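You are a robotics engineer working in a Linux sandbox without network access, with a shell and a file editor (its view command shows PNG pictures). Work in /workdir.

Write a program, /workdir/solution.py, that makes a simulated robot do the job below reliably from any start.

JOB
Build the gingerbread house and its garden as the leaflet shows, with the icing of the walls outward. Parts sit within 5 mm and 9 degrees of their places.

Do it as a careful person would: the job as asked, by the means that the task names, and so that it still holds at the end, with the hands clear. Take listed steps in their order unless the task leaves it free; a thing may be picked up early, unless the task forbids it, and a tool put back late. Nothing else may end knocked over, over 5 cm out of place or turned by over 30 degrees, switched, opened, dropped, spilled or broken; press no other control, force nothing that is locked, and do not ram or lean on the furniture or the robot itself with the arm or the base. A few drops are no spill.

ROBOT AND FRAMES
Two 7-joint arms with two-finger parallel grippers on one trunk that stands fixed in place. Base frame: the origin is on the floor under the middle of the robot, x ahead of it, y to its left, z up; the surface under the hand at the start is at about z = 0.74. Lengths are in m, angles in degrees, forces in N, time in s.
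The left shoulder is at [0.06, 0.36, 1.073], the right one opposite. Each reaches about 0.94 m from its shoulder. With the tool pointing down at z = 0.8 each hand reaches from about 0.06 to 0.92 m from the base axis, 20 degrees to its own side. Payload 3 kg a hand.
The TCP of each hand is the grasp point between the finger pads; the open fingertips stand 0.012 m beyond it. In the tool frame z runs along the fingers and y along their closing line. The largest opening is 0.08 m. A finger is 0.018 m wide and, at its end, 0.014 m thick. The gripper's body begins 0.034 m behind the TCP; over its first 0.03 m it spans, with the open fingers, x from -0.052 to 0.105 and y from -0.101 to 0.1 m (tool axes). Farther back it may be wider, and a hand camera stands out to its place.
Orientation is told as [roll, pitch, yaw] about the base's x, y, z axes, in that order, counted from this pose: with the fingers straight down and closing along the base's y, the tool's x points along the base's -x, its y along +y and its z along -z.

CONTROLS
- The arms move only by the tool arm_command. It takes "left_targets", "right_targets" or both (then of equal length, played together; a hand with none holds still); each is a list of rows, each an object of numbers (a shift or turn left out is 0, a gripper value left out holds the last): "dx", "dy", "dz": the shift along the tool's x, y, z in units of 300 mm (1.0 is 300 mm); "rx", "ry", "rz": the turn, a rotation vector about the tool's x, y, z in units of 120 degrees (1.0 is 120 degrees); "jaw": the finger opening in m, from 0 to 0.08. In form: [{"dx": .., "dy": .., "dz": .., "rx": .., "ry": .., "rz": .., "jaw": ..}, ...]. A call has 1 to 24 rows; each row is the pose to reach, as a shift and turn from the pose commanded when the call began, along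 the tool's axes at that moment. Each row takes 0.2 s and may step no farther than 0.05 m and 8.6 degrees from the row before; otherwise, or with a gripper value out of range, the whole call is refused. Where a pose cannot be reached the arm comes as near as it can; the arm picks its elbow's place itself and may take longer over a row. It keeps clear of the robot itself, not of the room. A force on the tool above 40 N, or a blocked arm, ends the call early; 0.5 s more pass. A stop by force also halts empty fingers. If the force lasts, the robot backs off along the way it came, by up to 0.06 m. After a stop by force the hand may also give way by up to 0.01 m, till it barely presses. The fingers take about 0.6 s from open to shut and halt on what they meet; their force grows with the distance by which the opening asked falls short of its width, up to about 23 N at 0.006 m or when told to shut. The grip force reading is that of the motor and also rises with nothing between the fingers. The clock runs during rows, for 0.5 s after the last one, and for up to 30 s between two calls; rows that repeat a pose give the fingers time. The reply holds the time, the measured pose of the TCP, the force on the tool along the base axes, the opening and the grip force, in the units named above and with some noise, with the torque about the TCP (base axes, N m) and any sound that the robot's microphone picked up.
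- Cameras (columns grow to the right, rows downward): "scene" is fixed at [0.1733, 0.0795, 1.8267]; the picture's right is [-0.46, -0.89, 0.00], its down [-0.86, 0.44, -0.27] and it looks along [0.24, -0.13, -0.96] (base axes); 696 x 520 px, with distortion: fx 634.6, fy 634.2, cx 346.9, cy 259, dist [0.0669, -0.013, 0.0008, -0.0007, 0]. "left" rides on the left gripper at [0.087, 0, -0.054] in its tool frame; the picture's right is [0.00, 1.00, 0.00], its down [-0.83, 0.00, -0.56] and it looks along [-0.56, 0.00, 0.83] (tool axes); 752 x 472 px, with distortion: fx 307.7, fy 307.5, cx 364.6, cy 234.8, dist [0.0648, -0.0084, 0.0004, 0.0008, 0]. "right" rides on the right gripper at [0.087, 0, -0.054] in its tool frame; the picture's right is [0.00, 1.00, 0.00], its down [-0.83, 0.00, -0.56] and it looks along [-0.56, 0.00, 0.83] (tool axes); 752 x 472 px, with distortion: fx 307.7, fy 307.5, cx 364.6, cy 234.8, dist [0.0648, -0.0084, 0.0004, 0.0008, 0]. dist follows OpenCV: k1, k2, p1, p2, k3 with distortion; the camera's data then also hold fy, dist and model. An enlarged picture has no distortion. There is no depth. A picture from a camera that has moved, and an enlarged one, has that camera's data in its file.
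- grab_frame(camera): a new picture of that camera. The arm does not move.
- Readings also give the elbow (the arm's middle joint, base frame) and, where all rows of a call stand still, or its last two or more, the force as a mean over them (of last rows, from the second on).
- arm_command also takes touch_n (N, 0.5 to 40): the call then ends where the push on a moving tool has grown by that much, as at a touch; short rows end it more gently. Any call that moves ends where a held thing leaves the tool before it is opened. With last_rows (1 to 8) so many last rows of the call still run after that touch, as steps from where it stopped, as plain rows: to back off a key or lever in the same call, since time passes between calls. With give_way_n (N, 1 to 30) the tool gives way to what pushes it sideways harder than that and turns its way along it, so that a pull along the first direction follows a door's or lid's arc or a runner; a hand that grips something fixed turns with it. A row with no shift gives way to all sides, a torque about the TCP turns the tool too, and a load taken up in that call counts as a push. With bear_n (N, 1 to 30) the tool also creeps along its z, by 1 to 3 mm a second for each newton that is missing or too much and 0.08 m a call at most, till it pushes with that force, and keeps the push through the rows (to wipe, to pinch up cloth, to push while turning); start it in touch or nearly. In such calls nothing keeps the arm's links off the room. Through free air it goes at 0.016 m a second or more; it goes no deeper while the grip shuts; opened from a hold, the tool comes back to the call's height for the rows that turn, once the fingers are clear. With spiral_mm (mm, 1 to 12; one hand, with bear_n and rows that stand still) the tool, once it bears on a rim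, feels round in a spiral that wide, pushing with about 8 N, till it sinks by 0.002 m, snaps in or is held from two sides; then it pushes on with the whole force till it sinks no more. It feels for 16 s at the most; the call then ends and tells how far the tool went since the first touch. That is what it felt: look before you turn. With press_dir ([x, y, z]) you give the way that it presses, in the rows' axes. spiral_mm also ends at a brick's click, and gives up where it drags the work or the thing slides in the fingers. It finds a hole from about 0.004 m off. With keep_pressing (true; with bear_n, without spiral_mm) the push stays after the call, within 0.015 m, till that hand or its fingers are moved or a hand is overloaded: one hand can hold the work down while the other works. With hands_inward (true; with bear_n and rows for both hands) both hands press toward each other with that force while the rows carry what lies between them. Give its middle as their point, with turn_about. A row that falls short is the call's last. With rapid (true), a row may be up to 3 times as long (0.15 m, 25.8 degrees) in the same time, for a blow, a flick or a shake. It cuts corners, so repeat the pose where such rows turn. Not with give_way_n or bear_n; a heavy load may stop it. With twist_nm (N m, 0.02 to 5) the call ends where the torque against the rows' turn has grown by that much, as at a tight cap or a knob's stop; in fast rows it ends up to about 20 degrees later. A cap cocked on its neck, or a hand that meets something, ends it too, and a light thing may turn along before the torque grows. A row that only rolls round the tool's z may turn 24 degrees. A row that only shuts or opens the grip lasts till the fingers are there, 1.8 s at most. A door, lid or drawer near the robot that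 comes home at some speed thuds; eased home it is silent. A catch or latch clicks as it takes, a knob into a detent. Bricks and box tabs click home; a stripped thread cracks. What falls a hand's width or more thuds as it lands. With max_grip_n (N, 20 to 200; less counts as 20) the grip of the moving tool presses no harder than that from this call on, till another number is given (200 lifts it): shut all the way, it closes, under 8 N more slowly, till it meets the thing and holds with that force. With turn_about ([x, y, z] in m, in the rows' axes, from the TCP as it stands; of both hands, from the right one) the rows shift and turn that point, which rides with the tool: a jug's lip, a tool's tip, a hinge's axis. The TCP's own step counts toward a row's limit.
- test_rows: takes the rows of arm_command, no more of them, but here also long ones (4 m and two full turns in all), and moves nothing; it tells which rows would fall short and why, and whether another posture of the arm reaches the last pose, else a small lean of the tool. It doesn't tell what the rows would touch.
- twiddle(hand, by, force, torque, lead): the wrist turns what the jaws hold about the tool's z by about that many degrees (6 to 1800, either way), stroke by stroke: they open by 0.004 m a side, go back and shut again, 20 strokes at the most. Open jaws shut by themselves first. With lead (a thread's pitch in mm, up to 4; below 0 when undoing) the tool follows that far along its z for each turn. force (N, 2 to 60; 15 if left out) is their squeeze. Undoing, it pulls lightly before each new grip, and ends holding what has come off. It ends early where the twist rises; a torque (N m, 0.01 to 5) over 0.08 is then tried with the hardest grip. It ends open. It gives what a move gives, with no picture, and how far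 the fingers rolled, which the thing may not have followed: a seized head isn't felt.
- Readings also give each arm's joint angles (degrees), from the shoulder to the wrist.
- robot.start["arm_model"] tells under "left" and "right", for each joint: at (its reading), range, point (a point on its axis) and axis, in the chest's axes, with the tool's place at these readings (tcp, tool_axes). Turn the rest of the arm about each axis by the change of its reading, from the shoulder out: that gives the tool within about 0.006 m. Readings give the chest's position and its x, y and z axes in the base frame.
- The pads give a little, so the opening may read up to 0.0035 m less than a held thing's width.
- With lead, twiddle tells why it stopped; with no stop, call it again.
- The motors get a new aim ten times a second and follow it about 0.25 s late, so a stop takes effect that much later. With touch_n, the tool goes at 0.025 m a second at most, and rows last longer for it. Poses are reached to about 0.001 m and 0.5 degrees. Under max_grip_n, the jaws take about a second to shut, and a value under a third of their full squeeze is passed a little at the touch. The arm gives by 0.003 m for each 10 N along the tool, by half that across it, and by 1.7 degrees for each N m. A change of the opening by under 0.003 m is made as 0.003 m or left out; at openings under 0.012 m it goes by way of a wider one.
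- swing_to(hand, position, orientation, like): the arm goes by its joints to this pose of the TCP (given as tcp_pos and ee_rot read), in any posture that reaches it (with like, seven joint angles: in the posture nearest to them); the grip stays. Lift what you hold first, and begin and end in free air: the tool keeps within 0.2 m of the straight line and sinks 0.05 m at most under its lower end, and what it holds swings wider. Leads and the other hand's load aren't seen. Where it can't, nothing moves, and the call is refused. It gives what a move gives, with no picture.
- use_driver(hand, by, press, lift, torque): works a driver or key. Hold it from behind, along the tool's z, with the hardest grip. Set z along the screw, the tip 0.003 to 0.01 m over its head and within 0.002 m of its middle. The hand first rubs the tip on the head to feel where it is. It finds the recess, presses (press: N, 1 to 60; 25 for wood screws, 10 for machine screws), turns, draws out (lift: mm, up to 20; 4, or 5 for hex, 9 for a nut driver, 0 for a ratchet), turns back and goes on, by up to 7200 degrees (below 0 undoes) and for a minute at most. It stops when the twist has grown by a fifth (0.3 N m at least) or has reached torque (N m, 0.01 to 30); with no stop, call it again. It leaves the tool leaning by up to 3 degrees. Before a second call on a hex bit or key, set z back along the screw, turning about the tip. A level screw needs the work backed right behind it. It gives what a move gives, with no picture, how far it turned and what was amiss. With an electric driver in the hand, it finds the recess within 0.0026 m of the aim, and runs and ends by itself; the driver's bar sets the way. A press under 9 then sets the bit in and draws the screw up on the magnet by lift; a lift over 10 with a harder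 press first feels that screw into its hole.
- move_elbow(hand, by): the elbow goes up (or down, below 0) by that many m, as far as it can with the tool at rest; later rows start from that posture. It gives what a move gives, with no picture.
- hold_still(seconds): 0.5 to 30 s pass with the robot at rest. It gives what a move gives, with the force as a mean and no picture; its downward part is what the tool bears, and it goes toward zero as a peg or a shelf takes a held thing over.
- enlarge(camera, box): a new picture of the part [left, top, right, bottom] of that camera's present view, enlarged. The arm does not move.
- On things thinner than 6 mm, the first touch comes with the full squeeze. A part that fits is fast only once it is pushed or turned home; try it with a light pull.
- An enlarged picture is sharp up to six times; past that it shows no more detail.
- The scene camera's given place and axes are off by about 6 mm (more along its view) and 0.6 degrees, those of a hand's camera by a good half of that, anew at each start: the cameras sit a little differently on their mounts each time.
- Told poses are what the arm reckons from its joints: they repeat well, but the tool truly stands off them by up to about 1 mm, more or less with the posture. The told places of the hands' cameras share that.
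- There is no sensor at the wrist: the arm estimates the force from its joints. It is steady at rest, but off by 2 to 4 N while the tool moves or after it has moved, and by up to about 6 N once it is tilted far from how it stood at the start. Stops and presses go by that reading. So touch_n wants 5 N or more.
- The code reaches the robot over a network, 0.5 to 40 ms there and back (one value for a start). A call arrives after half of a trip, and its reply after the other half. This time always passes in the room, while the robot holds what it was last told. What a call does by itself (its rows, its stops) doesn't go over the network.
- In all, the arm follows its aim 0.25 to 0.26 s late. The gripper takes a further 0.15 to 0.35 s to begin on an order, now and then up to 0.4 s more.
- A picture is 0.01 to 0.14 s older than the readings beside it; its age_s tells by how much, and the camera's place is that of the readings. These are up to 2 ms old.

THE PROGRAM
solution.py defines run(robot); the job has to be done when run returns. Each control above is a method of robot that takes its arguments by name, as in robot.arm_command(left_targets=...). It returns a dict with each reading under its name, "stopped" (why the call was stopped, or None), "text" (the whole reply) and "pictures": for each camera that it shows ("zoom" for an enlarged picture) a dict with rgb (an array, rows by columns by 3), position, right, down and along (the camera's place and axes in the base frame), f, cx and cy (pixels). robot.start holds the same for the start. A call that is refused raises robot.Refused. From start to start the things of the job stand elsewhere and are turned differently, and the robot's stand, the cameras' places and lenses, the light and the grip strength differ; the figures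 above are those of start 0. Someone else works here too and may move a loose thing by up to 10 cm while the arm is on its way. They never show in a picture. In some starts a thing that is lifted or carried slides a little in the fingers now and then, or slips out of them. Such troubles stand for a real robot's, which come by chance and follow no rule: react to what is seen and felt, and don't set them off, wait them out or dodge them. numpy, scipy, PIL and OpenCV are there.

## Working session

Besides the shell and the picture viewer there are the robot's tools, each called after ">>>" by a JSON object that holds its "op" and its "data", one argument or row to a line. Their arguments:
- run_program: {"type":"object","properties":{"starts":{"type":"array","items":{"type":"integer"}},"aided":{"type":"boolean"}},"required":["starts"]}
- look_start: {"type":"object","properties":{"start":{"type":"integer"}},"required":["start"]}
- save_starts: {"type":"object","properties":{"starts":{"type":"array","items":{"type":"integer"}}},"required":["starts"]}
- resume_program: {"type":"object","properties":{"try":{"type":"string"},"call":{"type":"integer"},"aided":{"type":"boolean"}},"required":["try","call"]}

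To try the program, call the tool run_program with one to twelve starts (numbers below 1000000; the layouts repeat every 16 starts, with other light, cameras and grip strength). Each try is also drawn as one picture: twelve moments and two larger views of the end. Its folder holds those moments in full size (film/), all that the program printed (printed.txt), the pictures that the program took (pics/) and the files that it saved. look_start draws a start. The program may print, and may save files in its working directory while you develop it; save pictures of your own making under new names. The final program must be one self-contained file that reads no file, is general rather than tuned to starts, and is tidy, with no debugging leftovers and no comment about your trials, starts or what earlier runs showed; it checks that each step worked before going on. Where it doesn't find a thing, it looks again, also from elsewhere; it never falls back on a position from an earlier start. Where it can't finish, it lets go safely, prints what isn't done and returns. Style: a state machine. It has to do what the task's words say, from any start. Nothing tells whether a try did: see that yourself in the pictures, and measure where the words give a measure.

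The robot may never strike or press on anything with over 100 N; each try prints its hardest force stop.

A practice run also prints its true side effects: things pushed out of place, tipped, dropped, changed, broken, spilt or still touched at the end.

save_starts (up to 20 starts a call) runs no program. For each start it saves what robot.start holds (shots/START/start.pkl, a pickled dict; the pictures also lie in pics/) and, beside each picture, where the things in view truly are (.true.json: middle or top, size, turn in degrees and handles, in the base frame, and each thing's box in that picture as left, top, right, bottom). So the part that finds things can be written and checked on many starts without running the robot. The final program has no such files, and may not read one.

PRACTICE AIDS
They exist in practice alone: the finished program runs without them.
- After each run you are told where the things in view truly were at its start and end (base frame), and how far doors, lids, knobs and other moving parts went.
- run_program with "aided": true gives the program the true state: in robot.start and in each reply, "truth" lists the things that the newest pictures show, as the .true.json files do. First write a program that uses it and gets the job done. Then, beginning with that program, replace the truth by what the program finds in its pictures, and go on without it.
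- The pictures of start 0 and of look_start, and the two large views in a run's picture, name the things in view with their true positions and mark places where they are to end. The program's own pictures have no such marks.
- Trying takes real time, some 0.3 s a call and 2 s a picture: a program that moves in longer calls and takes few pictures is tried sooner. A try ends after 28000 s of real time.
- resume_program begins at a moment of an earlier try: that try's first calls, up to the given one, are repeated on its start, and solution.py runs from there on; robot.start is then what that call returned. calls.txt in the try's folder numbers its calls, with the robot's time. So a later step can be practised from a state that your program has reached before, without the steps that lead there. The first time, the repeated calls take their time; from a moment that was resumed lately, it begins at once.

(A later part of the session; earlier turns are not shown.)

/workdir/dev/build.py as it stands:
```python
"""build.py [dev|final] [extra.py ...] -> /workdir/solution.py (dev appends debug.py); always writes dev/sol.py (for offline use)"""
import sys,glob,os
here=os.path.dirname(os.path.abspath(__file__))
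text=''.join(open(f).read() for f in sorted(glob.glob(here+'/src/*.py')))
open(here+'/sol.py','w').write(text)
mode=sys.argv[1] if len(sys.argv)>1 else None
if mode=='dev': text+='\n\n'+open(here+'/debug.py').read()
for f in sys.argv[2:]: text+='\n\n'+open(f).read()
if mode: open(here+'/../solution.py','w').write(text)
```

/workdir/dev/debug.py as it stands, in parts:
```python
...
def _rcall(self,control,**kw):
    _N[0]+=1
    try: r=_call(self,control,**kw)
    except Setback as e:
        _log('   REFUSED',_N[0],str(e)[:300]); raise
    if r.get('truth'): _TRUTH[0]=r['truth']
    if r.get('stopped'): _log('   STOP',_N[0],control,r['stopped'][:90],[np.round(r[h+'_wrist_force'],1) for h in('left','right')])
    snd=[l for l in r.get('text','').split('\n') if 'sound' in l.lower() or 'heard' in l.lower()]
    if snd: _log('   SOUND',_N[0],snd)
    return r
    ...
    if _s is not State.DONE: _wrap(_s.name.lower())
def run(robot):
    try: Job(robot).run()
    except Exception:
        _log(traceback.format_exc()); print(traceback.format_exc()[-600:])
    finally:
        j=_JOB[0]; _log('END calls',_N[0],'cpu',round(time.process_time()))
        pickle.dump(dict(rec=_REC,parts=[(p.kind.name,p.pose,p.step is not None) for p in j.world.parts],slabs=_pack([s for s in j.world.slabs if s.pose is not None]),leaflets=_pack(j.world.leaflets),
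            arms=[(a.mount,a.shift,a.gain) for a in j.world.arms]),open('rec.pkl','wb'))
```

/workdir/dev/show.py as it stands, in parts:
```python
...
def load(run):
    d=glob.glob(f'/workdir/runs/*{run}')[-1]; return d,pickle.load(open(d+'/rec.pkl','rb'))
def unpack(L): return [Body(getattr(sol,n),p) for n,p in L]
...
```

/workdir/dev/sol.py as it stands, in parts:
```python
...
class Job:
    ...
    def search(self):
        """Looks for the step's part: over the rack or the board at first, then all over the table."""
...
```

```bash
cd /workdir; cut -c1-190 runs/010_start17/log.txt | grep -v anchor
```

```text
-1 SURVEY call 0 clock 0
   #0 overlook BASE v[4, 6] q=1.00/1.00 d=[-1.7  0.4  0.2 -0.  -0.   0.2] T [ 0.4  0.3 -0.2] 0
   #1 overlook RACK v[4, 6] q=0.90/0.88 d=[ 0.3 -2.   0.1  0.  -0.   0.2]
   #2 overlook BOARD v[4, 6] q=0.58/0.63 d=[-0.3  0.7  0.9 -0.  -0.  -1.5]
   #3 gauge BASE v[10] q=1.00/1.00 d=[ 0.9  1.2  1.4  0.1 -0.1 -0. ] T [-0.7  1.4 -1.7] 0
   #4 gauge BASE v[10] q=1.00/1.00 d=[-0. -0.  0.  0. -0.  0.] T [-0.7  1.4 -1.7] 0
   #5 gauge BASE v[13] q=0.99/0.99 d=[-0.3 -1.1  1.5 -0.1 -0.2 -0.1] T [ 1.5 -0.  -1.7] 0
   #6 gauge BASE v[13] q=0.99/0.99 d=[-0. -0.  0. -0. -0. -0.] T [ 1.5 -0.  -1.8] 0
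   #7 gauge BASE v[16] q=0.99/0.99 d=[ 1.6  0.6  1.4  0.1 -0.1 -0.2] T [-0.1  2.1 -1.6] 0
   #8 gauge BASE v[16] q=0.99/0.99 d=[ 0. -0.  0.  0. -0. -0.] T [-0.1  2.1 -1.6] 0
   #9 gauge BASE v[19] q=1.00/1.00 d=[-0.6  2.2  1.5  0.1  0.1 -0.1] T [-1.9 -0.1 -1.7] 0
   #10 gauge BASE v[19] q=1.00/1.00 d=[ 0.  0.  0.  0.  0. -0.] T [-1.9 -0.1 -1.7] 0
   #11 gauge BASE v[22] q=1.00/1.00 d=[-0.9  1.6  1.7  0.1  0.1  0. ] T [-1.3 -0.4 -1.9] 0
   #12 gauge BASE v[22] q=1.00/1.00 d=[-0. -0. -0.  0.  0. -0.] T [-1.3 -0.4 -1.9] 0
   #13 gauge BASE v[27] q=1.00/1.00 d=[-1.3  1.  -2.  -0.1 -0.1  0. ] T [-0.7 -0.9  1.8] 0
   #14 gauge BASE v[27] q=1.00/1.00 d=[-0.  0. -0. -0. -0.  0.] T [-0.7 -0.9  1.8] 0
   #15 gauge BASE v[30] q=0.99/0.99 d=[-1.9  0.6 -1.1  0.1 -0.3 -0. ] T [-0.4 -1.4  0.9] 0
   #16 gauge BASE v[30] q=0.99/0.99 d=[-0. -0.  0.  0. -0. -0.] T [-0.4 -1.4  0.9] 0
   #17 gauge BASE v[33] q=0.99/0.99 d=[-0.2  1.2 -1.2 -0.5 -0.1 -0.1] T [-0.7  0.2  1. ] 0
   #18 gauge BASE v[33] q=0.99/0.99 d=[ 0.  0. -0. -0. -0. -0.] T [-0.7  0.3  1. ] 0
   #19 gauge BASE v[36] q=1.00/1.00 d=[ 1.  -0.2 -1.3 -0.1  0.4 -0.1] T [0.7 1.2 1.1] 0
   #20 gauge BASE v[36] q=1.00/1.00 d=[ 0.  0.  0. -0.  0. -0.] T [0.7 1.2 1.1] 0
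   #21 gauge BASE v[39] q=0.99/0.99 d=[ 0.5  1.2 -1.8 -0.1  0.1  0. ] T [-0.7  0.9  1.6] 0
   #22 gauge BASE v[39] q=0.99/0.99 d=[ 0.  0. -0. -0.  0. -0.] T [-0.7  0.9  1.6] 0
   #23 sweep RACK v[42, 46, 49] q=0.93/0.82 d=[ 1.1  0.6 -0.5 -0.   0.  -0.2]
   #24 fit_part GABLE v[42, 46, 49] q=0.90/0.88 d=[ 0.1  0.7 -0.1  0.4 -0.3 -0.1] T [0.  0.2 0.1] 0
   #25 fit_part GABLE v[42, 46, 49] q=0.97/0.99 d=[ 0.1 -0.3 -0.4 -0.7 -0.3  0.1] T [0.2 0.1 0.4] 0
   #26 fit_part UPPER_TREE v[42, 46, 49] q=0.78/0.81 d=[-0.6 -0.7  0.1 -0.8  1.  -0. ] T [ 0.6 -0.2  0.6] 0
   #27 fit_part UPPER_TREE v[42, 46, 49] q=0.83/0.77 d=[-0.1  0.2  0.1  0.  -0.1  0.2] T [0.2 0.3 0.5] 0
   #28 fit_part WALL v[42, 46, 49] q=0.83/0.78 d=[-0.2  0.5 -0.2  0.5 -0.2  0.3] T [0.2 0.1 0.2] 0
   #29 fit_part WALL v[42, 46, 49] q=0.81/0.69 d=[-0.   0.3 -0.4  0.6 -0.1 -0. ] T [0.3 0.3 0.4] 0
   #30 fit_part LOWER_TREE v[42, 46, 49] q=0.89/0.95 d=[ 0.1  0.7 -0.   0.3  0.1  0.7] T [-0.3  0.5 -0. ] 0
   #31 fit_part LOWER_TREE v[42, 46, 49] q=0.92/0.90 d=[ 0.   0.5  0.1 -0.1 -0.1  0.3] T [-0.1  0.4 -0.1] 0
   #32 fit_part FENCE v[42, 46, 49] q=0.94/0.93 d=[-0.5  0.9 -0.2  0.9  1.  -0.7] T [-0.3  0.   0. ] 0
   #33 fit_part FENCE v[42, 46, 49] q=0.95/0.95 d=[-0.3  1.3 -0.3  1.4  0.2 -0.2] T [-0.7  0.1  0.2] 0
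   #34 sweep BOARD v[53, 57, 60] q=0.63/0.61 d=[-1.2 -0.7 -1.1 -0.  -0.  -0.2]
   #35 fit_part CANE v[53, 57, 60] q=0.58/0.42 d=[ 1.3 -1.6  0.4 -0.4 -1.3  1.4] T [ 1.6  0.3 -0.4] 3
   #36 fit_part CANE v[53, 57, 60] q=0.68/0.43 d=[ 1.9 -0.6  0.2  0.1 -1.4  1.4] T [ 0.8  0.9 -0.1] 3
   #37 fit_part LOLLIPOP v[53, 57, 60] q=0.76/0.62 d=[ 0.2 -0.2 -0.8 -0.3 -0.5  0.3]
   #38 refine ROOF v[53, 57, 60] q=0.89/0.91 d=[   0.1   -0.    -0.7    0.1   -0.3 -180. ] T [ 0.1  0.7 -0.6] 0
      at [ 504.8 -326.7  758.6   -0.1    0.   -91.8]
   #39 refine ROOF v[53, 57, 60] q=0.85/0.88 d=[  0.    0.   -0.1   0.    0.  180. ] T [ 0.  -0.4  0.1] 0
      at [ 520.  -215.6  757.9   -0.     0.  -109.7]
   #40 refine STICK v[53, 57, 60] q=0.77/0.76 d=[ -0.3   0.3  -0.2 159.2 -83.8   0.2] T [ 1.1 -0.2  0.6] 0
      at [ 415.9 -271.8  764.4  -12.6   90.  -104.3]
   #41 refine RED_GUMDROP v[53, 57, 60] q=0.91/0.93 d=[ 0.   0.1 -0.1  0.6 -0.4  7.1]
      at [ 426.1 -157.2  765.2 -164.4   28.5  -35.7]
   #42 refine RED_GUMDROP v[53, 57, 60] q=0.83/0.69 d=[   1.7    0.8   -2.4   49.     0.2 -134. ]
      at [ 349.1 -116.7  749.1 -179.7   88.1   77.1]
   #43 refine GREEN_GUMDROP v[53, 57, 60] q=1.00/1.00 d=[-0.2  0.2 -0.3  0.   0.2  8. ]
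      at [ 322.7 -248.   757.9   -0.    -0.    21.5]
   #44 refine GREEN_GUMDROP v[53, 57, 60] q=0.99/1.00 d=[  0.4  -0.3  -0.7  -0.7   0.5 155.4]
      at [ 313.7 -344.   758.    -0.    -0.    10.3]
   cpu 16.0
0 CHOOSE call 60 clock 82
0 PLAN call 60 clock 82
   front gable left cost 0.7 w 8 hold [ 0.  0. 70.  0. -0.  0.] gap 7 tool [499.8 282.8 827.4   0.4  -0.3 -90.1]
0 PICK call 60 clock 82
   #45 pick GABLE v[65] q=0.98/0.98 d=[-0.1 -0.3  0.1 -0.4 -0.3  0.1] T [ 0.  -0.1  0.1] 0
   opening 6.3
0 CARRY call 69 clock 107
   cost 0.3 gap 7 drop 1.5 height 23 witness True tool [423.1  37.7 829.6  -0.   -0.  -96. ]
0 ALIGN call 73 clock 114
   #46 track_base BASE v[75, 77] q=0.99/1.00 d=[-0.1  0.1 -0.1 -0.  -0.  -0. ] T [-0.1 -0.1  0.5] 0
   #49 measure_hold GABLE v[75, 77] q=0.72/0.60 d=[-0.1  0.   0.  -0.8  0.4  0.6] T [-0.9  0.3  0.1] 0
0 SEAT call 77 clock 117
   STOP 79 arm_command stopped in row 7 (left hand): the force on the tool changed by as much as was asked; the c [array([-0.2,  1.2, -0.2]), array([-1.1, -1.6, -0.7])]
   #50 track_base BASE v[81, 83] q=0.97/0.98 d=[-0.1  0.1 -0.1 -0.  -0.  -0. ] T [-0.1 -0.1  0.5] 0
   #53 measure_hold GABLE v[81, 83] q=0.72/0.58 d=[ 0.1  0.3 -0.   0.5 -0.1  0.6] T [-0.1 -0.2  0.8] 1
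   SETBACK the part stopped 8 mm and 1 degrees off its place
0 RECOVER call 83 clock 122
0 CARRY call 84 clock 124
   cost 0.2 gap 7 drop 1.5 height 23 witness True tool [422.4  38.1 829.6   0.3  -0.3 -97.2]
0 ALIGN call 87 clock 129
   #54 track_base BASE v[89, 91] q=0.99/1.00 d=[-0.1  0.1 -0.1 -0.  -0.   0. ] T [-0.1 -0.1  0.6] 0
   #57 measure_hold GABLE v[89, 91] q=0.70/0.53 d=[-0.1 -0.4 -0.1 -0.3  0.1 -0.4] T [-0.4 -0.2  0.1] 1
0 SEAT call 91 clock 131
   #58 track_base BASE v[95, 97] q=0.97/0.99 d=[-0.2 -0.  -0.2 -0.  -0.   0. ] T [-0.  -0.2  0.6] 0
   #61 measure_hold GABLE v[95, 97] q=0.72/0.58 d=[-0.1  0.8  0.1  0.7  0.   0.4] T [ 0.1 -0.1  0.4] 1
0 RELEASE call 97 clock 137
0 VERIFY call 100 clock 141
   #62 track_base BASE v[102, 104] q=0.98/0.99 d=[-0.2 -0.1  0.  -0.  -0.   0. ] T [ 0.  -0.2  0.4] 0
   #65 verify GABLE v[102, 104] q=0.71/0.67 d=[-1.1  0.4  0.   0.4  0.3 -0.2] T [-0.2 -0.5  0. ] 0
   placed [-1.1  0.4  0.   0.4  0.3 -0.2]
1 CHOOSE call 104 clock 144
1 PLAN call 104 clock 144
   back gable left cost 0.8 w 8 hold [   0.    0.   70.    0.    0. -180.] gap 7 tool [555.1 366.9 827.1   0.7   0.3  90.1]
1 PICK call 104 clock 144
   #66 pick GABLE v[111] q=0.85/0.85 d=[ 0.   0.   0.   0.5  0.2 -0.1] T [0.5 0.3 0.4] 0
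   opening 7.0
1 CARRY call 115 clock 162
   cost 0.3 gap 7 drop 1.5 height 23 witness True tool [514.6  28.1 829.5  -0.   -0.  -96. ]
1 ALIGN call 121 clock 177
   #67 track_base BASE v[123, 125] q=0.97/0.96 d=[-0.1  0.4  0.  -0.  -0.  -0. ] T [-0.4 -0.1  0.4] 0
   #70 measure_hold GABLE v[123, 125] q=0.89/0.87 d=[-0.8  0.2 -0.5  0.6  0.6  0.5] T [-0.1  0.5  1. ] 0
1 SEAT call 125 clock 179
   #71 track_base BASE v[129, 131] q=0.97/0.95 d=[-0.2  0.   0.3 -0.  -0.   0. ] T [-0.1 -0.2  0.2] 0
   #74 measure_hold GABLE v[129, 131] q=0.88/0.86 d=[ 0.3 -1.   0.2 -0.5 -0.2  0.6] T [-0.3 -0.   1.4] 1
1 RELEASE call 131 clock 185
1 VERIFY call 134 clock 189
   #75 track_base BASE v[136, 138] q=0.98/0.99 d=[-0.2  0.1  0.3 -0.  -0.   0. ] T [-0.2 -0.2  0.2] 0
   #78 verify GABLE v[136, 138] q=0.91/0.92 d=[ 0.6 -0.2  0.5  0.  -0.1  0. ] T [ 0.1 -0.5 -0.5] 0
   placed [ 0.6 -0.2  0.5  0.  -0.1  0. ]
2 PARK call 138 clock 191
END calls 141 cpu 24
```

```bash
cd /workdir; cat > dev/sum.py <<'E'
"""sum.py RUNGLOB : one line per step, with what went wrong"""
import sys,glob,re
verbose='-v' in sys.argv
for d in sorted(glob.glob('/workdir/runs/'+sys.argv[1]+'*')):
    print('==',d.split('/')[-1]); line='';cur=None;bad=False;state=''
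    def flush():
        if line and (bad or verbose): print(line)
    for l in open(d+'/log.txt'):
        l=l.rstrip(); m=re.match(r'(-?\d+) ([A-Z_]+) call (\d+)',l)
        if m:
            state=m[2]
            if m[1]!=cur: flush(); cur=m[1]; line=f'{cur}@{m[3]}:'; bad=False
            if state in('SEARCH','GIVE_UP','RECOVER'): line+=f' {state}@{m[3]}'; bad=True
        elif l.startswith('END') or l.startswith('Traceback') or not l.startswith(' '): flush(); line=''; print(l)
        elif 'SETBACK' in l or 'REFUSED' in l: line+=f' [{state}: {l.strip()[8:110]}]'; bad=True
        elif 'SOUND' in l: line+=' '+l.strip()[:90]; bad=True
        elif 'STOP' in l: line+=f' stop({state[:2]}{l.split()[1]}{"" if "as much as was asked" in l else " "+" ".join(l.split()[2:])[:90]})'; bad=bad or state!='SEAT' or "as much as was asked" not in l
        elif m:=re.search(r'(left|right) cost ([\d.]+) w ([\d.]+)',l): line+=f' {m[1][0]}{m[2]}'; bad=bad or float(m[2])>9
        elif m:=re.search(r'cost ([\d.]+) gap ([\d.]+) drop ([\d.]+) height ([\d.]+) witness (\w+)',l): line+=f' c{m[1]}/g{m[2]}/d{m[3]}'+('' if m[5]=='True' else ' NOWITNESS')
        elif m:=re.search(r'#(\d+) (pick|measure_hold|verify|refine|fit_part|track_base|inspect) .* q=([\d.]+)',l):
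            if float(m[3])<0.5: line+=f' #{m[1]}{m[2][:4]}={m[3]}'; bad=bad or cur!='-1'
        elif 'placed' in l: line+=' '+re.sub(r'\s+',' ',l[9:])
        elif 'cpu' in l and float(l.split()[-1])>12 and cur!='-1': line+=' cpu'+l.split()[-1]; bad=True
        elif 'NOTE' in l: line+=' '+l.strip()[5:]; bad=True
    flush()
E
python - <<'E'
p='/workdir/dev/debug.py'; s=open(p).read()
s=s.replace("r['stopped'][:90]","r['stopped'][:200].replace('stopped in row','row')")
s=s.replace("def run(robot):","_print=print\ndef print(*a,**k):\n    if k or not str(a[0]).startswith('Not done'): _print(*a,**k)\ndef run(robot):")
open(p,'w').write(s)
E
python dev/build.py dev
```

```text
(no output)
```

>>> {"op": "run_program", "data": {
  "starts": [17,16,18,21],
  "aided": true
}}

```text
start 17: the program ran to its end; ended at 814 s after 549 calls; force stops 0; side effects: house roof0 broken; house fir1 is still touched; picture: runs/011_start17/film.png
truly, at the start (base frame, m): iced house base middle [0.439, 0.036, 0.75], turned -96.0 degrees; back gable middle [0.555, 0.367, 0.798], turned -90.0 degrees; front gable middle [0.5, 0.283, 0.798], turned -90.0 degrees; side wall middle [0.445, 0.378, 0.781], turned -90.0 degrees; side wall middle [0.445, 0.272, 0.781], turned -90.0 degrees; lower tree half middle [0.39, 0.378, 0.783], turned -90.0 degrees; gingerbread fence middle [0.335, 0.378, 0.767], turned -90.0 degrees; lower tree half middle [0.39, 0.272, 0.783], turned -90.0 degrees; gingerbread fence middle [0.335, 0.272, 0.767], turned -90.0 degrees; upper tree half middle [0.555, 0.255, 0.782], turned -90.0 degrees; roof panel middle [0.52, -0.216, 0.769], turned -110.0 degrees; candy cane middle [0.371, -0.204, 0.782], turned -92.0 degrees; upper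 tree half middle [0.5, 0.395, 0.782], turned -90.0 degrees; roof panel middle [0.505, -0.326, 0.769], turned -92.0 degrees; candy cane middle [0.367, -0.34, 0.782], turned -91.0 degrees; sugar stick middle [0.417, -0.272, 0.765], turned -92.0 degrees
truly, at the end (base frame, m): iced house base middle [0.439, 0.036, 0.75], turned -96.0 degrees; back gable middle [0.515, 0.029, 0.8], turned 84.0 degrees; front gable middle [0.423, 0.038, 0.8], turned -96.0 degrees; side wall middle [0.473, 0.075, 0.783], turned 174.0 degrees; side wall middle [0.464, -0.009, 0.783], turned -7.0 degrees; lower tree half middle [0.39, 0.378, 0.783], turned -90.0 degrees; gingerbread fence middle [0.335, 0.378, 0.767], turned -90.0 degrees; lower tree half middle [0.357, 0.543, 1.093], turned 20.0 degrees; gingerbread fence middle [0.335, 0.272, 0.767], turned -90.0 degrees; upper tree half middle [0.555, 0.255, 0.782], turned -90.0 degrees; roof panel middle [0.462, -0.003, 0.844], turned -96.0 degrees; candy cane middle [0.371, -0.204, 0.782], turned -92.0 degrees; upper tree half middle [0.5, 0.395, 0.782], turned -90.0 degrees; roof panel middle [0.46, -0.059, 0.771], turned -104.0 degrees; candy cane middle [0.367, -0.34, 0.782], turned -91.0 degrees; sugar stick middle [0.417, -0.272, 0.765], turned -92.0 degrees
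side wall, seat: the part stopped 4 mm and 4 degrees off its place
side wall, seat: the part stopped 5 mm and 2 degrees off its place
side wall, seat: the part stopped 5 mm and 5 degrees off its place
side wall, seat: the part stopped 5 mm and 3 degrees off its place
side wall, seat: the part stopped 5 mm and 2 degrees off its place
roof panel, verify: no free way for the right arm
roof panel, study: no free way for the right arm
roof panel, study: no free way for the right arm
roof panel, study: no free way for the right arm
roof panel, study: no free way for the right arm
roof panel, study: no free way for the right arm
roof panel, study: no free way for the right arm
roof panel, study: no free way for the right arm
roof panel, seat: the part stopped 12 mm and 0 degrees off its place
roof panel, verify: the part sits 6 mm and 6 degrees off its place
roof panel, verify: no free way for the left arm
roof panel, study: no free way for the left arm
roof panel, study: no free way for the left arm
roof panel, study: no free way for the left arm
roof panel, study: no free way for the left arm
roof panel, study: no free way for the left arm
sugar stick, study: no free way for the left arm
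sugar stick, study: no free way for the left arm
sugar stick, study: no free way for the left arm
sugar stick, study: no free way for the left arm
sugar stick, study: no free way for the left arm
sugar stick, study: no free way for the left arm
sugar stick, study: no free way for the left arm
sugar stick, study: no free way for the left arm
lower tree half, seat: the part stopped 13 mm and 2 degrees off its place
lower tree half, seat: the part stopped 13 mm and 2 degrees off its place
lower tree half, seat: the part stopped 13 mm and 0 degrees off its place
lower tree half, seat: the part stopped 13 mm and 0 degrees off its place
lower tree half, carry: the left hand was held up
lower tree half, carry: the left hand was held up
lower tree half, carry: the left hand was held up
lower tree half, carry: the left hand was held up

start 16: the program ran to its end; ended at 458 s after 334 calls; force stops 0; side effects: house wall0 is still touched; picture: runs/011_start16/film.png
truly, at the start (base frame, m): iced house base middle [0.47, -0.006, 0.75], turned -88.0 degrees; back gable middle [0.596, 0.32, 0.798], turned -90.0 degrees; front gable middle [0.54, 0.237, 0.798], turned -90.0 degrees; side wall middle [0.486, 0.332, 0.781], turned -90.0 degrees; side wall middle [0.485, 0.226, 0.781], turned -90.0 degrees; lower tree half middle [0.431, 0.333, 0.783], turned -90.0 degrees; gingerbread fence middle [0.376, 0.333, 0.767], turned -90.0 degrees; lower tree half middle [0.43, 0.227, 0.783], turned -90.0 degrees; gingerbread fence middle [0.375, 0.227, 0.767], turned -90.0 degrees; upper tree half middle [0.595, 0.208, 0.782], turned -90.0 degrees; roof panel middle [0.567, -0.263, 0.769], turned -90.0 degrees; candy cane middle [0.429, -0.248, 0.782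], turned -90.0 degrees; upper tree half middle [0.541, 0.349, 0.782], turned -90.0 degrees; roof panel middle [0.599, -0.389, 0.769], turned 169.0 degrees; candy cane middle [0.429, -0.384, 0.782], turned -90.0 degrees; sugar stick middle [0.47, -0.175, 0.747], turned 4.0 degrees
truly, at the end (base frame, m): iced house base middle [0.47, -0.006, 0.75], turned -88.0 degrees; back gable middle [0.546, -0.003, 0.8], turned 91.0 degrees; front gable middle [0.454, -0.007, 0.8], turned -88.0 degrees; side wall middle [0.35, 0.54, 1.1], turned 20.0 degrees; side wall middle [0.501, -0.047, 0.783], turned 2.0 degrees; lower tree half middle [0.431, 0.333, 0.783], turned -91.0 degrees; gingerbread fence middle [0.376, 0.333, 0.767], turned -90.0 degrees; lower tree half middle [0.43, 0.227, 0.783], turned -90.0 degrees; gingerbread fence middle [0.375, 0.227, 0.767], turned -91.0 degrees; upper tree half middle [0.595, 0.208, 0.782], turned -91.0 degrees; roof panel middle [0.567, -0.263, 0.769], turned -90.0 degrees; candy cane middle [0.429, -0.248, 0.782], turned -90.0 degrees; upper tree half middle [0.541, 0.349, 0.782], turned -90.0 degrees; roof panel middle [0.599, -0.389, 0.769], turned 169.0 degrees; candy cane middle [0.429, -0.384, 0.782], turned -90.0 degrees; sugar stick middle [0.47, -0.175, 0.747], turned 4.0 degrees
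side wall, seat: the part stopped 4 mm and 11 degrees off its place
side wall, seat: the part stopped 7 mm and 7 degrees off its place
side wall, seat: the part stopped 5 mm and 8 degrees off its place
side wall, seat: the part stopped 6 mm and 1 degrees off its place
side wall, seat: the part stopped 15 mm and 7 degrees off its place
side wall, align: the left hand was held up
side wall, align: the left hand was held up
side wall, align: the left hand was held up
side wall, align: the left hand was held up

start 18: the program ran to its end; ended at 344 s after 240 calls; force stops 0; side effects: house roof0 broken; house roof0 is still touched; picture: runs/011_start18/film.png
truly, at the start (base frame, m): iced house base middle [0.565, -0.07, 0.75], turned -90.0 degrees; back gable middle [0.667, 0.257, 0.798], turned -92.0 degrees; front gable middle [0.609, 0.175, 0.798], turned -92.0 degrees; side wall middle [0.557, 0.271, 0.781], turned -92.0 degrees; side wall middle [0.554, 0.166, 0.781], turned -92.0 degrees; lower tree half middle [0.502, 0.273, 0.783], turned -92.0 degrees; gingerbread fence middle [0.447, 0.275, 0.767], turned -92.0 degrees; lower tree half middle [0.499, 0.167, 0.783], turned -92.0 degrees; gingerbread fence middle [0.444, 0.169, 0.767], turned -92.0 degrees; upper tree half middle [0.663, 0.145, 0.782], turned -92.0 degrees; roof panel middle [0.61, -0.32, 0.769], turned -91.0 degrees; candy cane middle [0.472, -0.303, 0.782], turned -91.0 degrees; upper tree half middle [0.612, 0.287, 0.782], turned -92.0 degrees; roof panel middle [0.608, -0.424, 0.769], turned -91.0 degrees; candy cane middle [0.469, -0.439, 0.782], turned -91.0 degrees; sugar stick middle [0.519, -0.37, 0.765], turned -91.0 degrees
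truly, at the end (base frame, m): iced house base middle [0.565, -0.07, 0.75], turned -90.0 degrees; back gable middle [0.641, -0.07, 0.8], turned 91.0 degrees; front gable middle [0.548, -0.07, 0.8], turned -90.0 degrees; side wall middle [0.595, -0.029, 0.783], turned 180.0 degrees; side wall middle [0.594, -0.112, 0.783], turned 0.0 degrees; lower tree half middle [0.502, 0.273, 0.783], turned -92.0 degrees; gingerbread fence middle [0.447, 0.275, 0.767], turned -92.0 degrees; lower tree half middle [0.499, 0.167, 0.783], turned -92.0 degrees; gingerbread fence middle [0.444, 0.169, 0.767], turned -92.0 degrees; upper tree half middle [0.663, 0.145, 0.782], turned -92.0 degrees; roof panel middle [0.35, -0.54, 1.109], turned 159.0 degrees; candy cane middle [0.472, -0.303, 0.782], turned -91.0 degrees; upper tree half middle [0.612, 0.287, 0.782], turned -92.0 degrees; roof panel middle [0.608, -0.424, 0.769], turned -91.0 degrees; candy cane middle [0.469, -0.439, 0.782], turned -91.0 degrees; sugar stick middle [0.519, -0.37, 0.765], turned -91.0 degrees
back gable, seat: the part stopped 5 mm and 5 degrees off its place
roof panel, carry: the part slipped in the fingers
roof panel, carry: the part slipped in the fingers
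roof panel, carry: the part slipped in the fingers
roof panel, carry: the part slipped in the fingers
roof panel, carry: the part slipped in the fingers
roof panel, carry: the part slipped in the fingers
roof panel, carry: the part slipped in the fingers
roof panel, carry: the part slipped in the fingers

start 21: the program ran to its end; ended at 496 s after 354 calls; force stops 0; side effects: house wall1 is still touched; picture: runs/011_start21/film.png
truly, at the start (base frame, m): iced house base middle [0.42, 0.025, 0.75], turned 178.0 degrees; back gable middle [0.552, 0.348, 0.798], turned -97.0 degrees; front gable middle [0.487, 0.272, 0.798], turned -97.0 degrees; side wall middle [0.445, 0.373, 0.781], turned -97.0 degrees; side wall middle [0.431, 0.268, 0.781], turned -97.0 degrees; lower tree half middle [0.39, 0.38, 0.783], turned -97.0 degrees; gingerbread fence middle [0.336, 0.388, 0.767], turned -97.0 degrees; lower tree half middle [0.376, 0.275, 0.783], turned -97.0 degrees; gingerbread fence middle [0.322, 0.282, 0.767], turned -97.0 degrees; upper tree half middle [0.538, 0.237, 0.782], turned -97.0 degrees; roof panel middle [0.535, -0.164, 0.769], turned -85.0 degrees; candy cane middle [0.379, -0.199, 0.782], turned -90.0 degrees; upper tree half middle [0.501, 0.383, 0.782], turned -97.0 degrees; roof panel middle [0.54, -0.317, 0.769], turned 28.0 degrees; candy cane middle [0.379, -0.335, 0.782], turned -90.0 degrees; sugar stick middle [0.316, -0.112, 0.747], turned -31.0 degrees
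truly, at the end (base frame, m): iced house base middle [0.417, 0.025, 0.75], turned 177.0 degrees; back gable middle [0.414, -0.056, 0.8], turned -3.0 degrees; front gable middle [0.418, 0.05, 0.8], turned 177.0 degrees; side wall middle [0.374, -0.002, 0.783], turned -91.0 degrees; side wall middle [0.349, 0.54, 1.098], turned -160.0 degrees; lower tree half middle [0.39, 0.38, 0.783], turned -97.0 degrees; gingerbread fence middle [0.336, 0.387, 0.767], turned -97.0 degrees; lower tree half middle [0.376, 0.275, 0.783], turned -97.0 degrees; gingerbread fence middle [0.322, 0.282, 0.767], turned -97.0 degrees; upper tree half middle [0.538, 0.237, 0.782], turned -97.0 degrees; roof panel middle [0.535, -0.164, 0.769], turned -85.0 degrees; candy cane middle [0.379, -0.199, 0.782], turned -90.0 degrees; upper tree half middle [0.501, 0.383, 0.782], turned -97.0 degrees; roof panel middle [0.54, -0.317, 0.769], turned 28.0 degrees; candy cane middle [0.379, -0.335, 0.782], turned -90.0 degrees; sugar stick middle [0.316, -0.112, 0.747], turned -30.0 degrees
side wall, seat: the part stopped 12 mm and 5 degrees off its place
side wall, seat: the left hand was held up
side wall, seat: the part stopped 7 mm and 6 degrees off its place
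side wall, seat: the part stopped 14 mm and 6 degrees off its place
side wall, seat: the part stopped 16 mm and 7 degrees off its place
side wall, seat: the left hand was held up
side wall, seat: the part stopped 5 mm and 6 degrees off its place
side wall, seat: the part stopped 4 mm and 5 degrees off its place
```

```bash
cd /workdir; python dev/sum.py 011 -v
```

```text
== 011_start16
-1@0:
0@61: l0.6 c0.2/g7/d1.5  [ 0.2 1.4 0.1 0.8 -0.1 -0.2]
1@91: l0.8 c0.3/g7/d1.5  [-0.3 -0.2 -0.3 -0.4 0.2 -0.8]
2@124: l0.8 c0.5/g7/d1.5 [SEAT: the part stopped 4 mm and 11 degrees off its place] RECOVER@156 c1.3/g7/d5  [-0.1 -0.1 -1.3 -0.1 0.2 -0.2]
3@186: l1.1 c0.4/g7/d1.5 [SEAT: the part stopped 7 mm and 7 degrees off its place] RECOVER@218 c0.7/g7/d5 [SEAT: the part stopped 5 mm and 8 degrees off its place] RECOVER@241 c1.1/g7/d1.5 stop(SE260) [SEAT: the part stopped 6 mm and 1 degrees off its place] RECOVER@264 c0.6/g7/d5 [SEAT: the part stopped 15 mm and 7 degrees off its place] RECOVER@287 c0.3/g7/d1.5 #152meas=0.25 stop(AL298) [ALIGN: the left hand was held up] RECOVER@298 c0.3/g7/d1.5 #156meas=0.25 stop(AL309) [ALIGN: the left hand was held up] RECOVER@309 c0.3/g7/d1.5 #160meas=0.17 stop(AL320) [ALIGN: the left hand was held up] RECOVER@320 c0.3/g7/d1.5 #164meas=0.25 stop(AL331) [ALIGN: the left hand was held up] GIVE_UP@331
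END calls 334 cpu 43
== 011_start17
-1@0:
0@59: l0.7 c0.3/g7/d1.5  [ 0.2 -0.7 -0. -0.1 0.1 0.3]
1@89: l0.8 c0.3/g7/d1.5  [ 0. 0.2 0.3 0.2 -0.2 -0.6]
2@123: l1.1 c0.5/g7/d1.5  [ 0.8 0.6 -1.7 0.6 -1.7 -0.7]
3@161: l1.5 c0.5/g7/d1.5 stop(SE189) [SEAT: the part stopped 4 mm and 4 degrees off its place] RECOVER@193 c0.4/g7/d1.5 stop(SE212) [SEAT: the part stopped 5 mm and 2 degrees off its place] RECOVER@216 c0.4/g7/d1.5 [SEAT: the part stopped 5 mm and 5 degrees off its place] RECOVER@241 c0.4/g7/d1.5 stop(SE260) [SEAT: the part stopped 5 mm and 3 degrees off its place] RECOVER@264 c0.4/g7/d1.5 stop(SE285) [SEAT: the part stopped 5 mm and 2 degrees off its place] RECOVER@289 c0.4/g7/d1.5  [ 0.4 -1.5 -0.2 -1.6 0. -0. ]
4@319: r1.3 c0.9/g7/d1.0 #170meas=0.43 #174meas=0.38 #178veri=0.41 [VERIFY: no free way for the right arm] RECOVER@358 [STUDY: no free way for the right arm] RECOVER@358 [STUDY: no free way for the right arm] RECOVER@358 [STUDY: no free way for the right arm] RECOVER@358 [STUDY: no free way for the right arm] RECOVER@358 [STUDY: no free way for the right arm] RECOVER@358 [STUDY: no free way for the right arm] RECOVER@358 [STUDY: no free way for the right arm] GIVE_UP@358
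5@358: r1.7 c1.2/g7/d1.0 #184meas=0.39 #188meas=0.45 [SEAT: the part stopped 12 mm and 0 degrees off its place] RECOVER@391 c1.2/g7/d1.0 #192meas=0.30 #196meas=0.32 #200veri=0.04 #203veri=0.08 [VERIFY: the part sits 6 mm and 6 degrees off its place] RECOVER@420 l1.9 #205pick=0.32 c0.9/g7/d1.0 #209meas=0.44 #217veri=0.49 [VERIFY: no free way for the left arm] RECOVER@459 [STUDY: no free way for the left arm] RECOVER@459 [STUDY: no free way for the left arm] RECOVER@459 [STUDY: no free way for the left arm] RECOVER@459 [STUDY: no free way for the left arm] RECOVER@459 [STUDY: no free way for the left arm] GIVE_UP@459
6@459: [STUDY: no free way for the left arm] RECOVER@459 [STUDY: no free way for the left arm] RECOVER@459 [STUDY: no free way for the left arm] RECOVER@459 [STUDY: no free way for the left arm] RECOVER@459 [STUDY: no free way for the left arm] RECOVER@459 [STUDY: no free way for the left arm] RECOVER@459 [STUDY: no free way for the left arm] RECOVER@459 [STUDY: no free way for the left arm] GIVE_UP@459
7@459: l1.4 c0.4/g7/d1.5 #222meas=0.43 stop(SE480) #226meas=0.42 [SEAT: the part stopped 13 mm and 2 degrees off its place] RECOVER@484 c0.3/g7/d1.5 #230meas=0.44 stop(SE495) #234meas=0.41 [SEAT: the part stopped 13 mm and 2 degrees off its place] RECOVER@499 c0.3/g7/d1.5 #238meas=0.37 stop(SE510) #242meas=0.37 [SEAT: the part stopped 13 mm and 0 degrees off its place] RECOVER@514 c0.3/g7/d1.5 #246meas=0.38 stop(SE525) #250meas=0.37 [SEAT: the part stopped 13 mm and 0 degrees off its place] RECOVER@529 stop(CA533) [CARRY: the left hand was held up] RECOVER@533 stop(CA537) [CARRY: the left hand was held up] RECOVER@537 stop(CA541) [CARRY: the left hand was held up] RECOVER@541 stop(CA545) [CARRY: the left hand was held up] GIVE_UP@545
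END calls 549 cpu 93
== 011_start18
-1@0: #37fit_=0.00
0@60: l0.6 c0.2/g7/d1.5  [-0.4 -0.4 0.2 0. 0.2 -0.2]
1@90: l0.9 c0.4/g7/d1.5 [SEAT: the part stopped 5 mm and 5 degrees off its place] RECOVER@115 c0.3/g7/d1.5  [ 0.1 -1. 0.1 -1.1 -0.3 0.4]
2@137: l0.8 c0.6/g7/d1.5  [ 1.1 -0.3 -0.7 -0.3 -0.3 -0.1]
3@177: l0.9 c0.4/g7/d1.5 #105meas=0.42  [-0.2 -0.6 -1. -0.9 0.4 -0.3]
4@215: r1.2 [CARRY: the part slipped in the fingers] RECOVER@232 [CARRY: the part slipped in the fingers] RECOVER@233 [CARRY: the part slipped in the fingers] RECOVER@234 [CARRY: the part slipped in the fingers] RECOVER@235 [CARRY: the part slipped in the fingers] RECOVER@236 [CARRY: the part slipped in the fingers] RECOVER@237 [CARRY: the part slipped in the fingers] RECOVER@238 [CARRY: the part slipped in the fingers] GIVE_UP@239
END calls 240 cpu 36
== 011_start21
-1@0: #35fit_=0.47 #37fit_=0.00
0@59: l1.0 c0.4/g7/d1.5  [ 0.2 1.3 0.2 1. 0.1 -0.4]
1@89: l0.9 c0.6/g7/d1.5  [-0.1 0.2 0.7 -0.2 0. 0.6]
2@122: l1.3 c0.4/g7/d1.5 #84meas=0.37  [-0. -0.1 0.2 -0.5 0. 1.2]
3@161: l1.8 c0.4/g7/d1.5 stop(SE191) [SEAT: the part stopped 12 mm and 5 degrees off its place] RECOVER@195 c0.2/g7/d1.5 stop(SE215) [SEAT: the left hand was held up] RECOVER@215 c0.9/g7/d1.5 stop(SE234) [SEAT: the part stopped 7 mm and 6 degrees off its place] RECOVER@238 c0.3/g7/d1.5 stop(SE257) [SEAT: the part stopped 14 mm and 6 degrees off its place] RECOVER@261 c0.6/g7/d1.5 stop(SE280) [SEAT: the part stopped 16 mm and 7 degrees off its place] RECOVER@284 c0.3/g7/d1.5 stop(SE302) [SEAT: the left hand was held up] RECOVER@302 c1.1/g7/d5 stop(SE323) [SEAT: the part stopped 5 mm and 6 degrees off its place] RECOVER@327 c0.5/g7/d5 stop(SE346) [SEAT: the part stopped 4 mm and 5 degrees off its place] GIVE_UP@350
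END calls 354 cpu 45
```

```bash
cd /workdir; grep -A16 "^4 STUDY" runs/011_start18/log.txt | cut -c1-200; grep -A40 "^4 STUDY" runs/011_start17/log.txt | cut -c1-200 | grep -v anchor | head -32; sed -n 226,233p runs/011_start18/calls.txt; cat runs/011_start18/printed.txt | head -5; ls runs/011_start18
```

```text
4 STUDY call 215 clock 299
   #114 refine ROOF v[220, 224] q=0.97/0.98 d=[  -0.2   -0.2    0.8   -0.2    0.5 -179.8] T [-0.2 -0.1  0.2] 0
      at [ 610.2 -319.9  758.    -0.3    0.   -91.3]
4 PLAN call 224 clock 314
   roof panel right cost 1.2 w 20 hold [ 0.  0. 22.  0. -0.  0.] gap 7 tool [ 610.3 -320.   780.     0.3   -0.    88.7]
4 PICK call 224 clock 314
   #115 pick ROOF v[228] q=0.95/0.95 d=[ 0.3 -0.3 -0.3  0.2  0.2  0.2] T [0.1 0.2 0.5] 0
   opening 13.5
4 CARRY call 232 clock 329
   SETBACK the part slipped in the fingers
4 RECOVER call 232 clock 329
4 CARRY call 233 clock 330
   SETBACK the part slipped in the fingers
4 RECOVER call 233 clock 330
4 CARRY call 234 clock 332
   SETBACK the part slipped in the fingers
4 RECOVER call 234 clock 332
4 STUDY call 319 clock 442
   #165 refine ROOF v[324, 327] q=0.99/0.99 d=[ 0.1  0.3  0.9  0.   0.2 -0.1] T [-0.4 -0.6 -0.7] 0
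      at [ 520.4 -215.4  758.7    0.1    0.2 -109.7]
4 PLAN call 327 clock 457
   roof panel right cost 1.3 w 20 hold [ 0.  0. 22.  0. -0.  0.] gap 7 tool [ 520.4 -215.5  780.7   -0.1   -0.2   70.3]
4 PICK call 327 clock 457
   #166 pick ROOF v[331] q=0.98/0.98 d=[ 0.2 -0.  -0.2 -0.1  0.2  0.2] T [-0.4 -0.4 -0.4] 0
   opening 15.5
4 CARRY call 335 clock 471
   cost 0.9 gap 7 drop 1.0 height 14 witness True tool [473.   73.5 853.5   0.   35.   84.1]
4 ALIGN call 341 clock 491
   #167 track_base BASE v[343, 345] q=0.96/1.00 d=[-0.2 -0.3 -0.1  0.   0.   0. ] T [ 0.3 -0.2  0.4] 0
   #170 measure_hold ROOF v[343, 345] q=0.43/0.30 d=[-0.5 -2.7 -2.  -5.3  2.5 -9.2] T [-2.2  4.9  5.6] 36
4 SEAT call 345 clock 493
   #171 track_base BASE v[349, 351] q=0.92/0.91 d=[-0.1  0.2 -0.4  0.   0.   0. ] T [-0.1 -0.1  0.6] 0
   #174 measure_hold ROOF v[349, 351] q=0.38/0.28 d=[ 2.4  0.3 -1.4 -0.3 -2.1 -3.5]
4 RELEASE call 351 clock 498
4 VERIFY call 354 clock 502
   #175 track_base BASE v[356, 358] q=0.97/1.00 d=[-0.2 -0.2 -0.1  0.   0.   0. ] T [ 0.2 -0.3  0.3] 0
   #178 verify ROOF v[356, 358] q=0.41/0.33 d=[ 0.5  1.   1.2 -2.   2.4 -3.2] T [-0.9  4.7  5.1] 35
   SETBACK no free way for the right arm
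4 RECOVER call 358 clock 504
4 CHOOSE call 358 clock 504
4 STUDY call 358 clock 504
   SETBACK no free way for the right arm
4 RECOVER call 358 clock 504
4 CHOOSE call 358 clock 504
4 STUDY call 358 clock 504
   SETBACK no free way for the right arm
4 RECOVER call 358 clock 504
4 CHOOSE call 358 clock 504
4 STUDY call 358 clock 504
226 320.0 s swing_to
227 321.0 s hold_still
228 321.0 s grab_frame
229 323.2 s arm_command
230 325.3 s arm_command
231 326.8 s arm_command
232 328.7 s arm_command
233 330.4 s arm_command
back gable, seat: the part stopped 5 mm and 5 degrees off its place
roof panel, carry: the part slipped in the fingers
roof panel, carry: the part slipped in the fingers
roof panel, carry: the part slipped in the fingers
roof panel, carry: the part slipped in the fingers
calls.txt
film
film.png
log.txt
pics
printed.txt
rec.pkl
solution.py
```

```bash
cd /workdir; grep -A62 "^2 PLAN" runs/011_start16/log.txt | cut -c1-200 | grep -v -e track_base | head -42
```

```text
2 PLAN call 124 clock 180
   side wall left cost 0.8 w 8 hold [ 0.  0. 44.  0. -0.  0.] gap 7 tool [485.3 226.1 802.   -0.6  -0.4 -90.5]
2 PICK call 124 clock 180
   #71 pick WALL v[128] q=0.99/0.99 d=[ 0.3 -0.4 -0.3  0.1  0.1 -0.1] T [ 0.2  0.4 -0.3] 0
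   opening 4.9
2 CARRY call 132 clock 193
   cost 0.5 gap 7 drop 1.5 height 95 witness True tool [501.7 -46.6 804.   -0.    0.    2.3]
2 ALIGN call 138 clock 211
   #73 anchor BASE v[140] q=0.93/0.93 d=[-0.4  0.8  0.3 -0.  -0.  -0.1]
   #74 anchor BASE v[142] q=0.94/0.94 d=[-0.1  0.1 -0.5  0.  -0.   0. ]
   #75 measure_hold WALL v[140, 142] q=0.67/0.46 d=[-0.8  1.2 -0.9 -0.2  1.2  3.9] T [ 0.5 -1.  -0. ] 1
2 ALIGN call 145 clock 220
   #77 anchor BASE v[147] q=0.99/0.99 d=[-0.3  0.9  0.3 -0.  -0.  -0.1]
   #78 anchor BASE v[149] q=0.84/0.84 d=[-0.2 -0.3 -0.3 -0.   0.   0. ]
   #79 measure_hold WALL v[147, 149] q=0.64/0.38 d=[ 0.1  0.6  0.8  3.1 -0.6 -3.4] T [ 0.  -0.  -0.3] 0
2 SEAT call 149 clock 222
   #81 anchor BASE v[154] q=0.98/0.98 d=[-0.   1.1  0.4 -0.  -0.  -0.2]
   #82 anchor BASE v[156] q=0.87/0.87 d=[-0.5 -0.9 -0.2  0.  -0.   0.3]
   #83 measure_hold WALL v[154, 156] q=0.62/0.45 d=[ 5.3 -0.  -3.   0.8 -9.7 -3.7] T [-0.9  0.3  1.4] 3
   SETBACK the part stopped 4 mm and 11 degrees off its place
2 RECOVER call 156 clock 230
2 CARRY call 157 clock 232
   cost 1.3 gap 7 drop 5 height 95 witness True tool [504.5 -45.6 807.3  -3.4   9.    5.5]
2 ALIGN call 161 clock 239
   #85 anchor BASE v[163] q=0.97/0.97 d=[-0.3  0.5  0.4 -0.   0.  -0. ]
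   #86 anchor BASE v[165] q=0.93/0.93 d=[ 0.1  0.3 -0.3  0.  -0.   0. ]
   #87 measure_hold WALL v[163, 165] q=0.69/0.52 d=[-4.3 -1.   2.6 -2.9  9.7  6.7] T [-0.7 -1.7 -1.1] 10
2 ALIGN call 168 clock 249
   #89 anchor BASE v[170] q=0.98/0.98 d=[-0.4  0.3  0.4 -0.   0.   0. ]
   #90 anchor BASE v[172] q=0.86/0.86 d=[-0.1 -0.2 -0.5 -0.   0.  -0. ]
   #91 measure_hold WALL v[170, 172] q=0.68/0.56 d=[-0.3  0.6  0.3 -0.2  0.3 -2.6] T [-0.3 -1.7  0.2] 1
2 SEAT call 172 clock 251
   #93 anchor BASE v[177] q=0.98/0.98 d=[-0.4  0.3  0.4 -0.   0.   0. ]
   #94 anchor BASE v[179] q=0.91/0.91 d=[-0.5 -0.9 -0.3  0.  -0.   0.3]
   #95 measure_hold WALL v[177, 179] q=0.50/0.42 d=[ 1.1  3.1 -1.6  4.7 -2.1 -2.8] T [-1.5 -1.9  1.7] 0
2 RELEASE call 179 clock 258
2 VERIFY call 182 clock 262
   #97 anchor BASE v[184] q=0.98/0.98 d=[-0.4  0.3  0.4 -0.   0.  -0. ]
   #98 anchor BASE v[186] q=0.87/0.87 d=[-0.   0.  -0.7 -0.  -0.   0. ]
   #99 verify WALL v[184, 186] q=0.84/0.68 d=[-0.1 -0.1 -1.3 -0.1  0.2 -0.2] T [-0.7 -0.3  0.7] 0
   placed [-0.1 -0.1 -1.3 -0.1  0.2 -0.2]
3 CHOOSE call 186 clock 264
```

```bash
cd /workdir/dev; python show.py 011_start16 75 79 83 87 011_start17 170 178; cp ../pics/a.png ../pics/b.png; python show.py 011_start17 222 f226
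```

```text
Traceback (most recent call last):
  File "/workdir/dev/show.py", line 19, in <module>
    for v in views(d,r):
             ~~~~~^^^^^
  File "/workdir/dev/show.py", line 10, in views
    f=[g for g in glob.glob(f"{d}/pics/*{v['n']:03d}_*.png") if int(os.path.basename(g).split('_')[0])==v['n'] and 'scene' not in g][0]
      ~~~~~~~~~~~~~~~~~~~~~~~~~~~~~~~~~~~~~~~~~~~~~~~~~~~~~~~~~~~~~~~~~~~~~~~~~~~~~~~~~~~~~~~~~~~~~~~~~~~~~~~~~~~~~~~~~~~~~~~~~~~~~~^^^
IndexError: list index out of range
Traceback (most recent call last):
  File "/workdir/dev/show.py", line 19, in <module>
    for v in views(d,r):
             ~~~~~^^^^^
  File "/workdir/dev/show.py", line 10, in views
    f=[g for g in glob.glob(f"{d}/pics/*{v['n']:03d}_*.png") if int(os.path.basename(g).split('_')[0])==v['n'] and 'scene' not in g][0]
      ~~~~~~~~~~~~~~~~~~~~~~~~~~~~~~~~~~~~~~~~~~~~~~~~~~~~~~~~~~~~~~~~~~~~~~~~~~~~~~~~~~~~~~~~~~~~~~~~~~~~~~~~~~~~~~~~~~~~~~~~~~~~~~^^^
IndexError: list index out of range
```

View /workdir/pics/b.png

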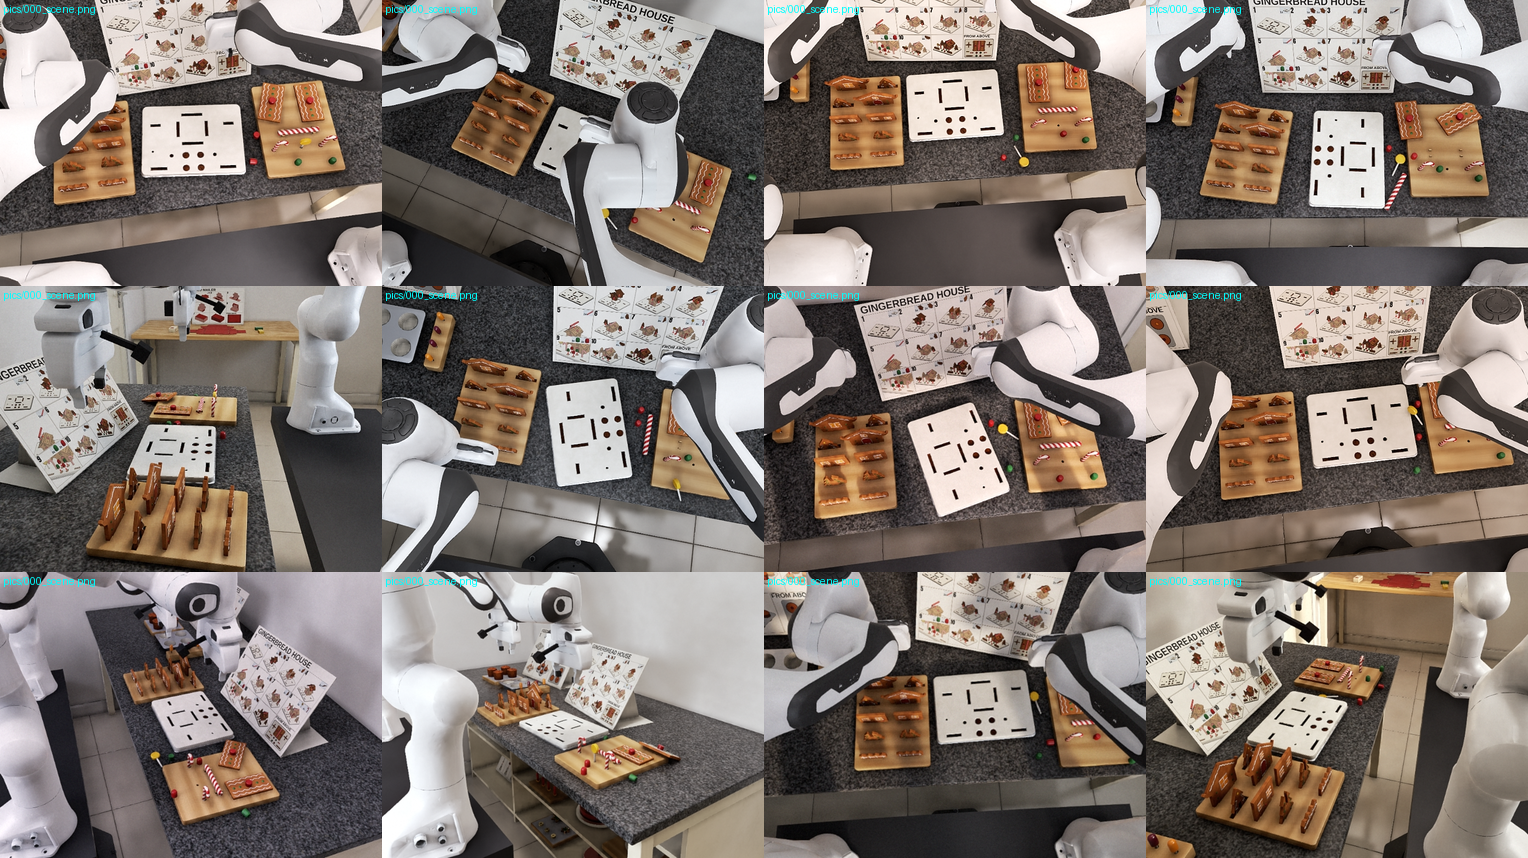

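```bash
cd /workdir; ls runs/011_start16/pics | wc -l; ls runs/011_start16/pics | grep png | tr '\n' ' ' | cut -c1-900; grep -c -e grab -e enlarge runs/011_start16/calls.txt
```

```text
166
000_left.png 000_right.png 000_scene.png 004_left.png 007_right.png 012_right.png 015_right.png 019_right.png 022_right.png 026_right.png 034_left.png 037_left.png 041_left.png 044_left.png 048_left.png 052_left.png 057_left.png 060_left.png 065_right.png 070_right.png 074_right.png 081_zoom.png 093_zoom.png 095_left.png 100_zoom.png 102_left.png 108_zoom.png 110_left.png 118_zoom.png 131_zoom.png 133_left.png 138_zoom.png 140_left.png 146_zoom.png 148_left.png 152_zoom.png 167_zoom.png 169_left.png 174_zoom.png 177_left.png 182_zoom.png 184_left.png 192_zoom.png 194_left.png 200_zoom.png 202_left.png 207_zoom.png 209_left.png 215_zoom.png 217_left.png 223_zoom.png 234_zoom.png 236_left.png 242_zoom.png 244_left.png 249_zoom.png 252_left.png 259_zoom.png 261_left.png 267_zoom.png 269_left.png 274_zoom.png 276_left.png 284_zoom.png 286_left.png 291_zoom.png 293_left.png 299_zoom.png 301_l
80
```

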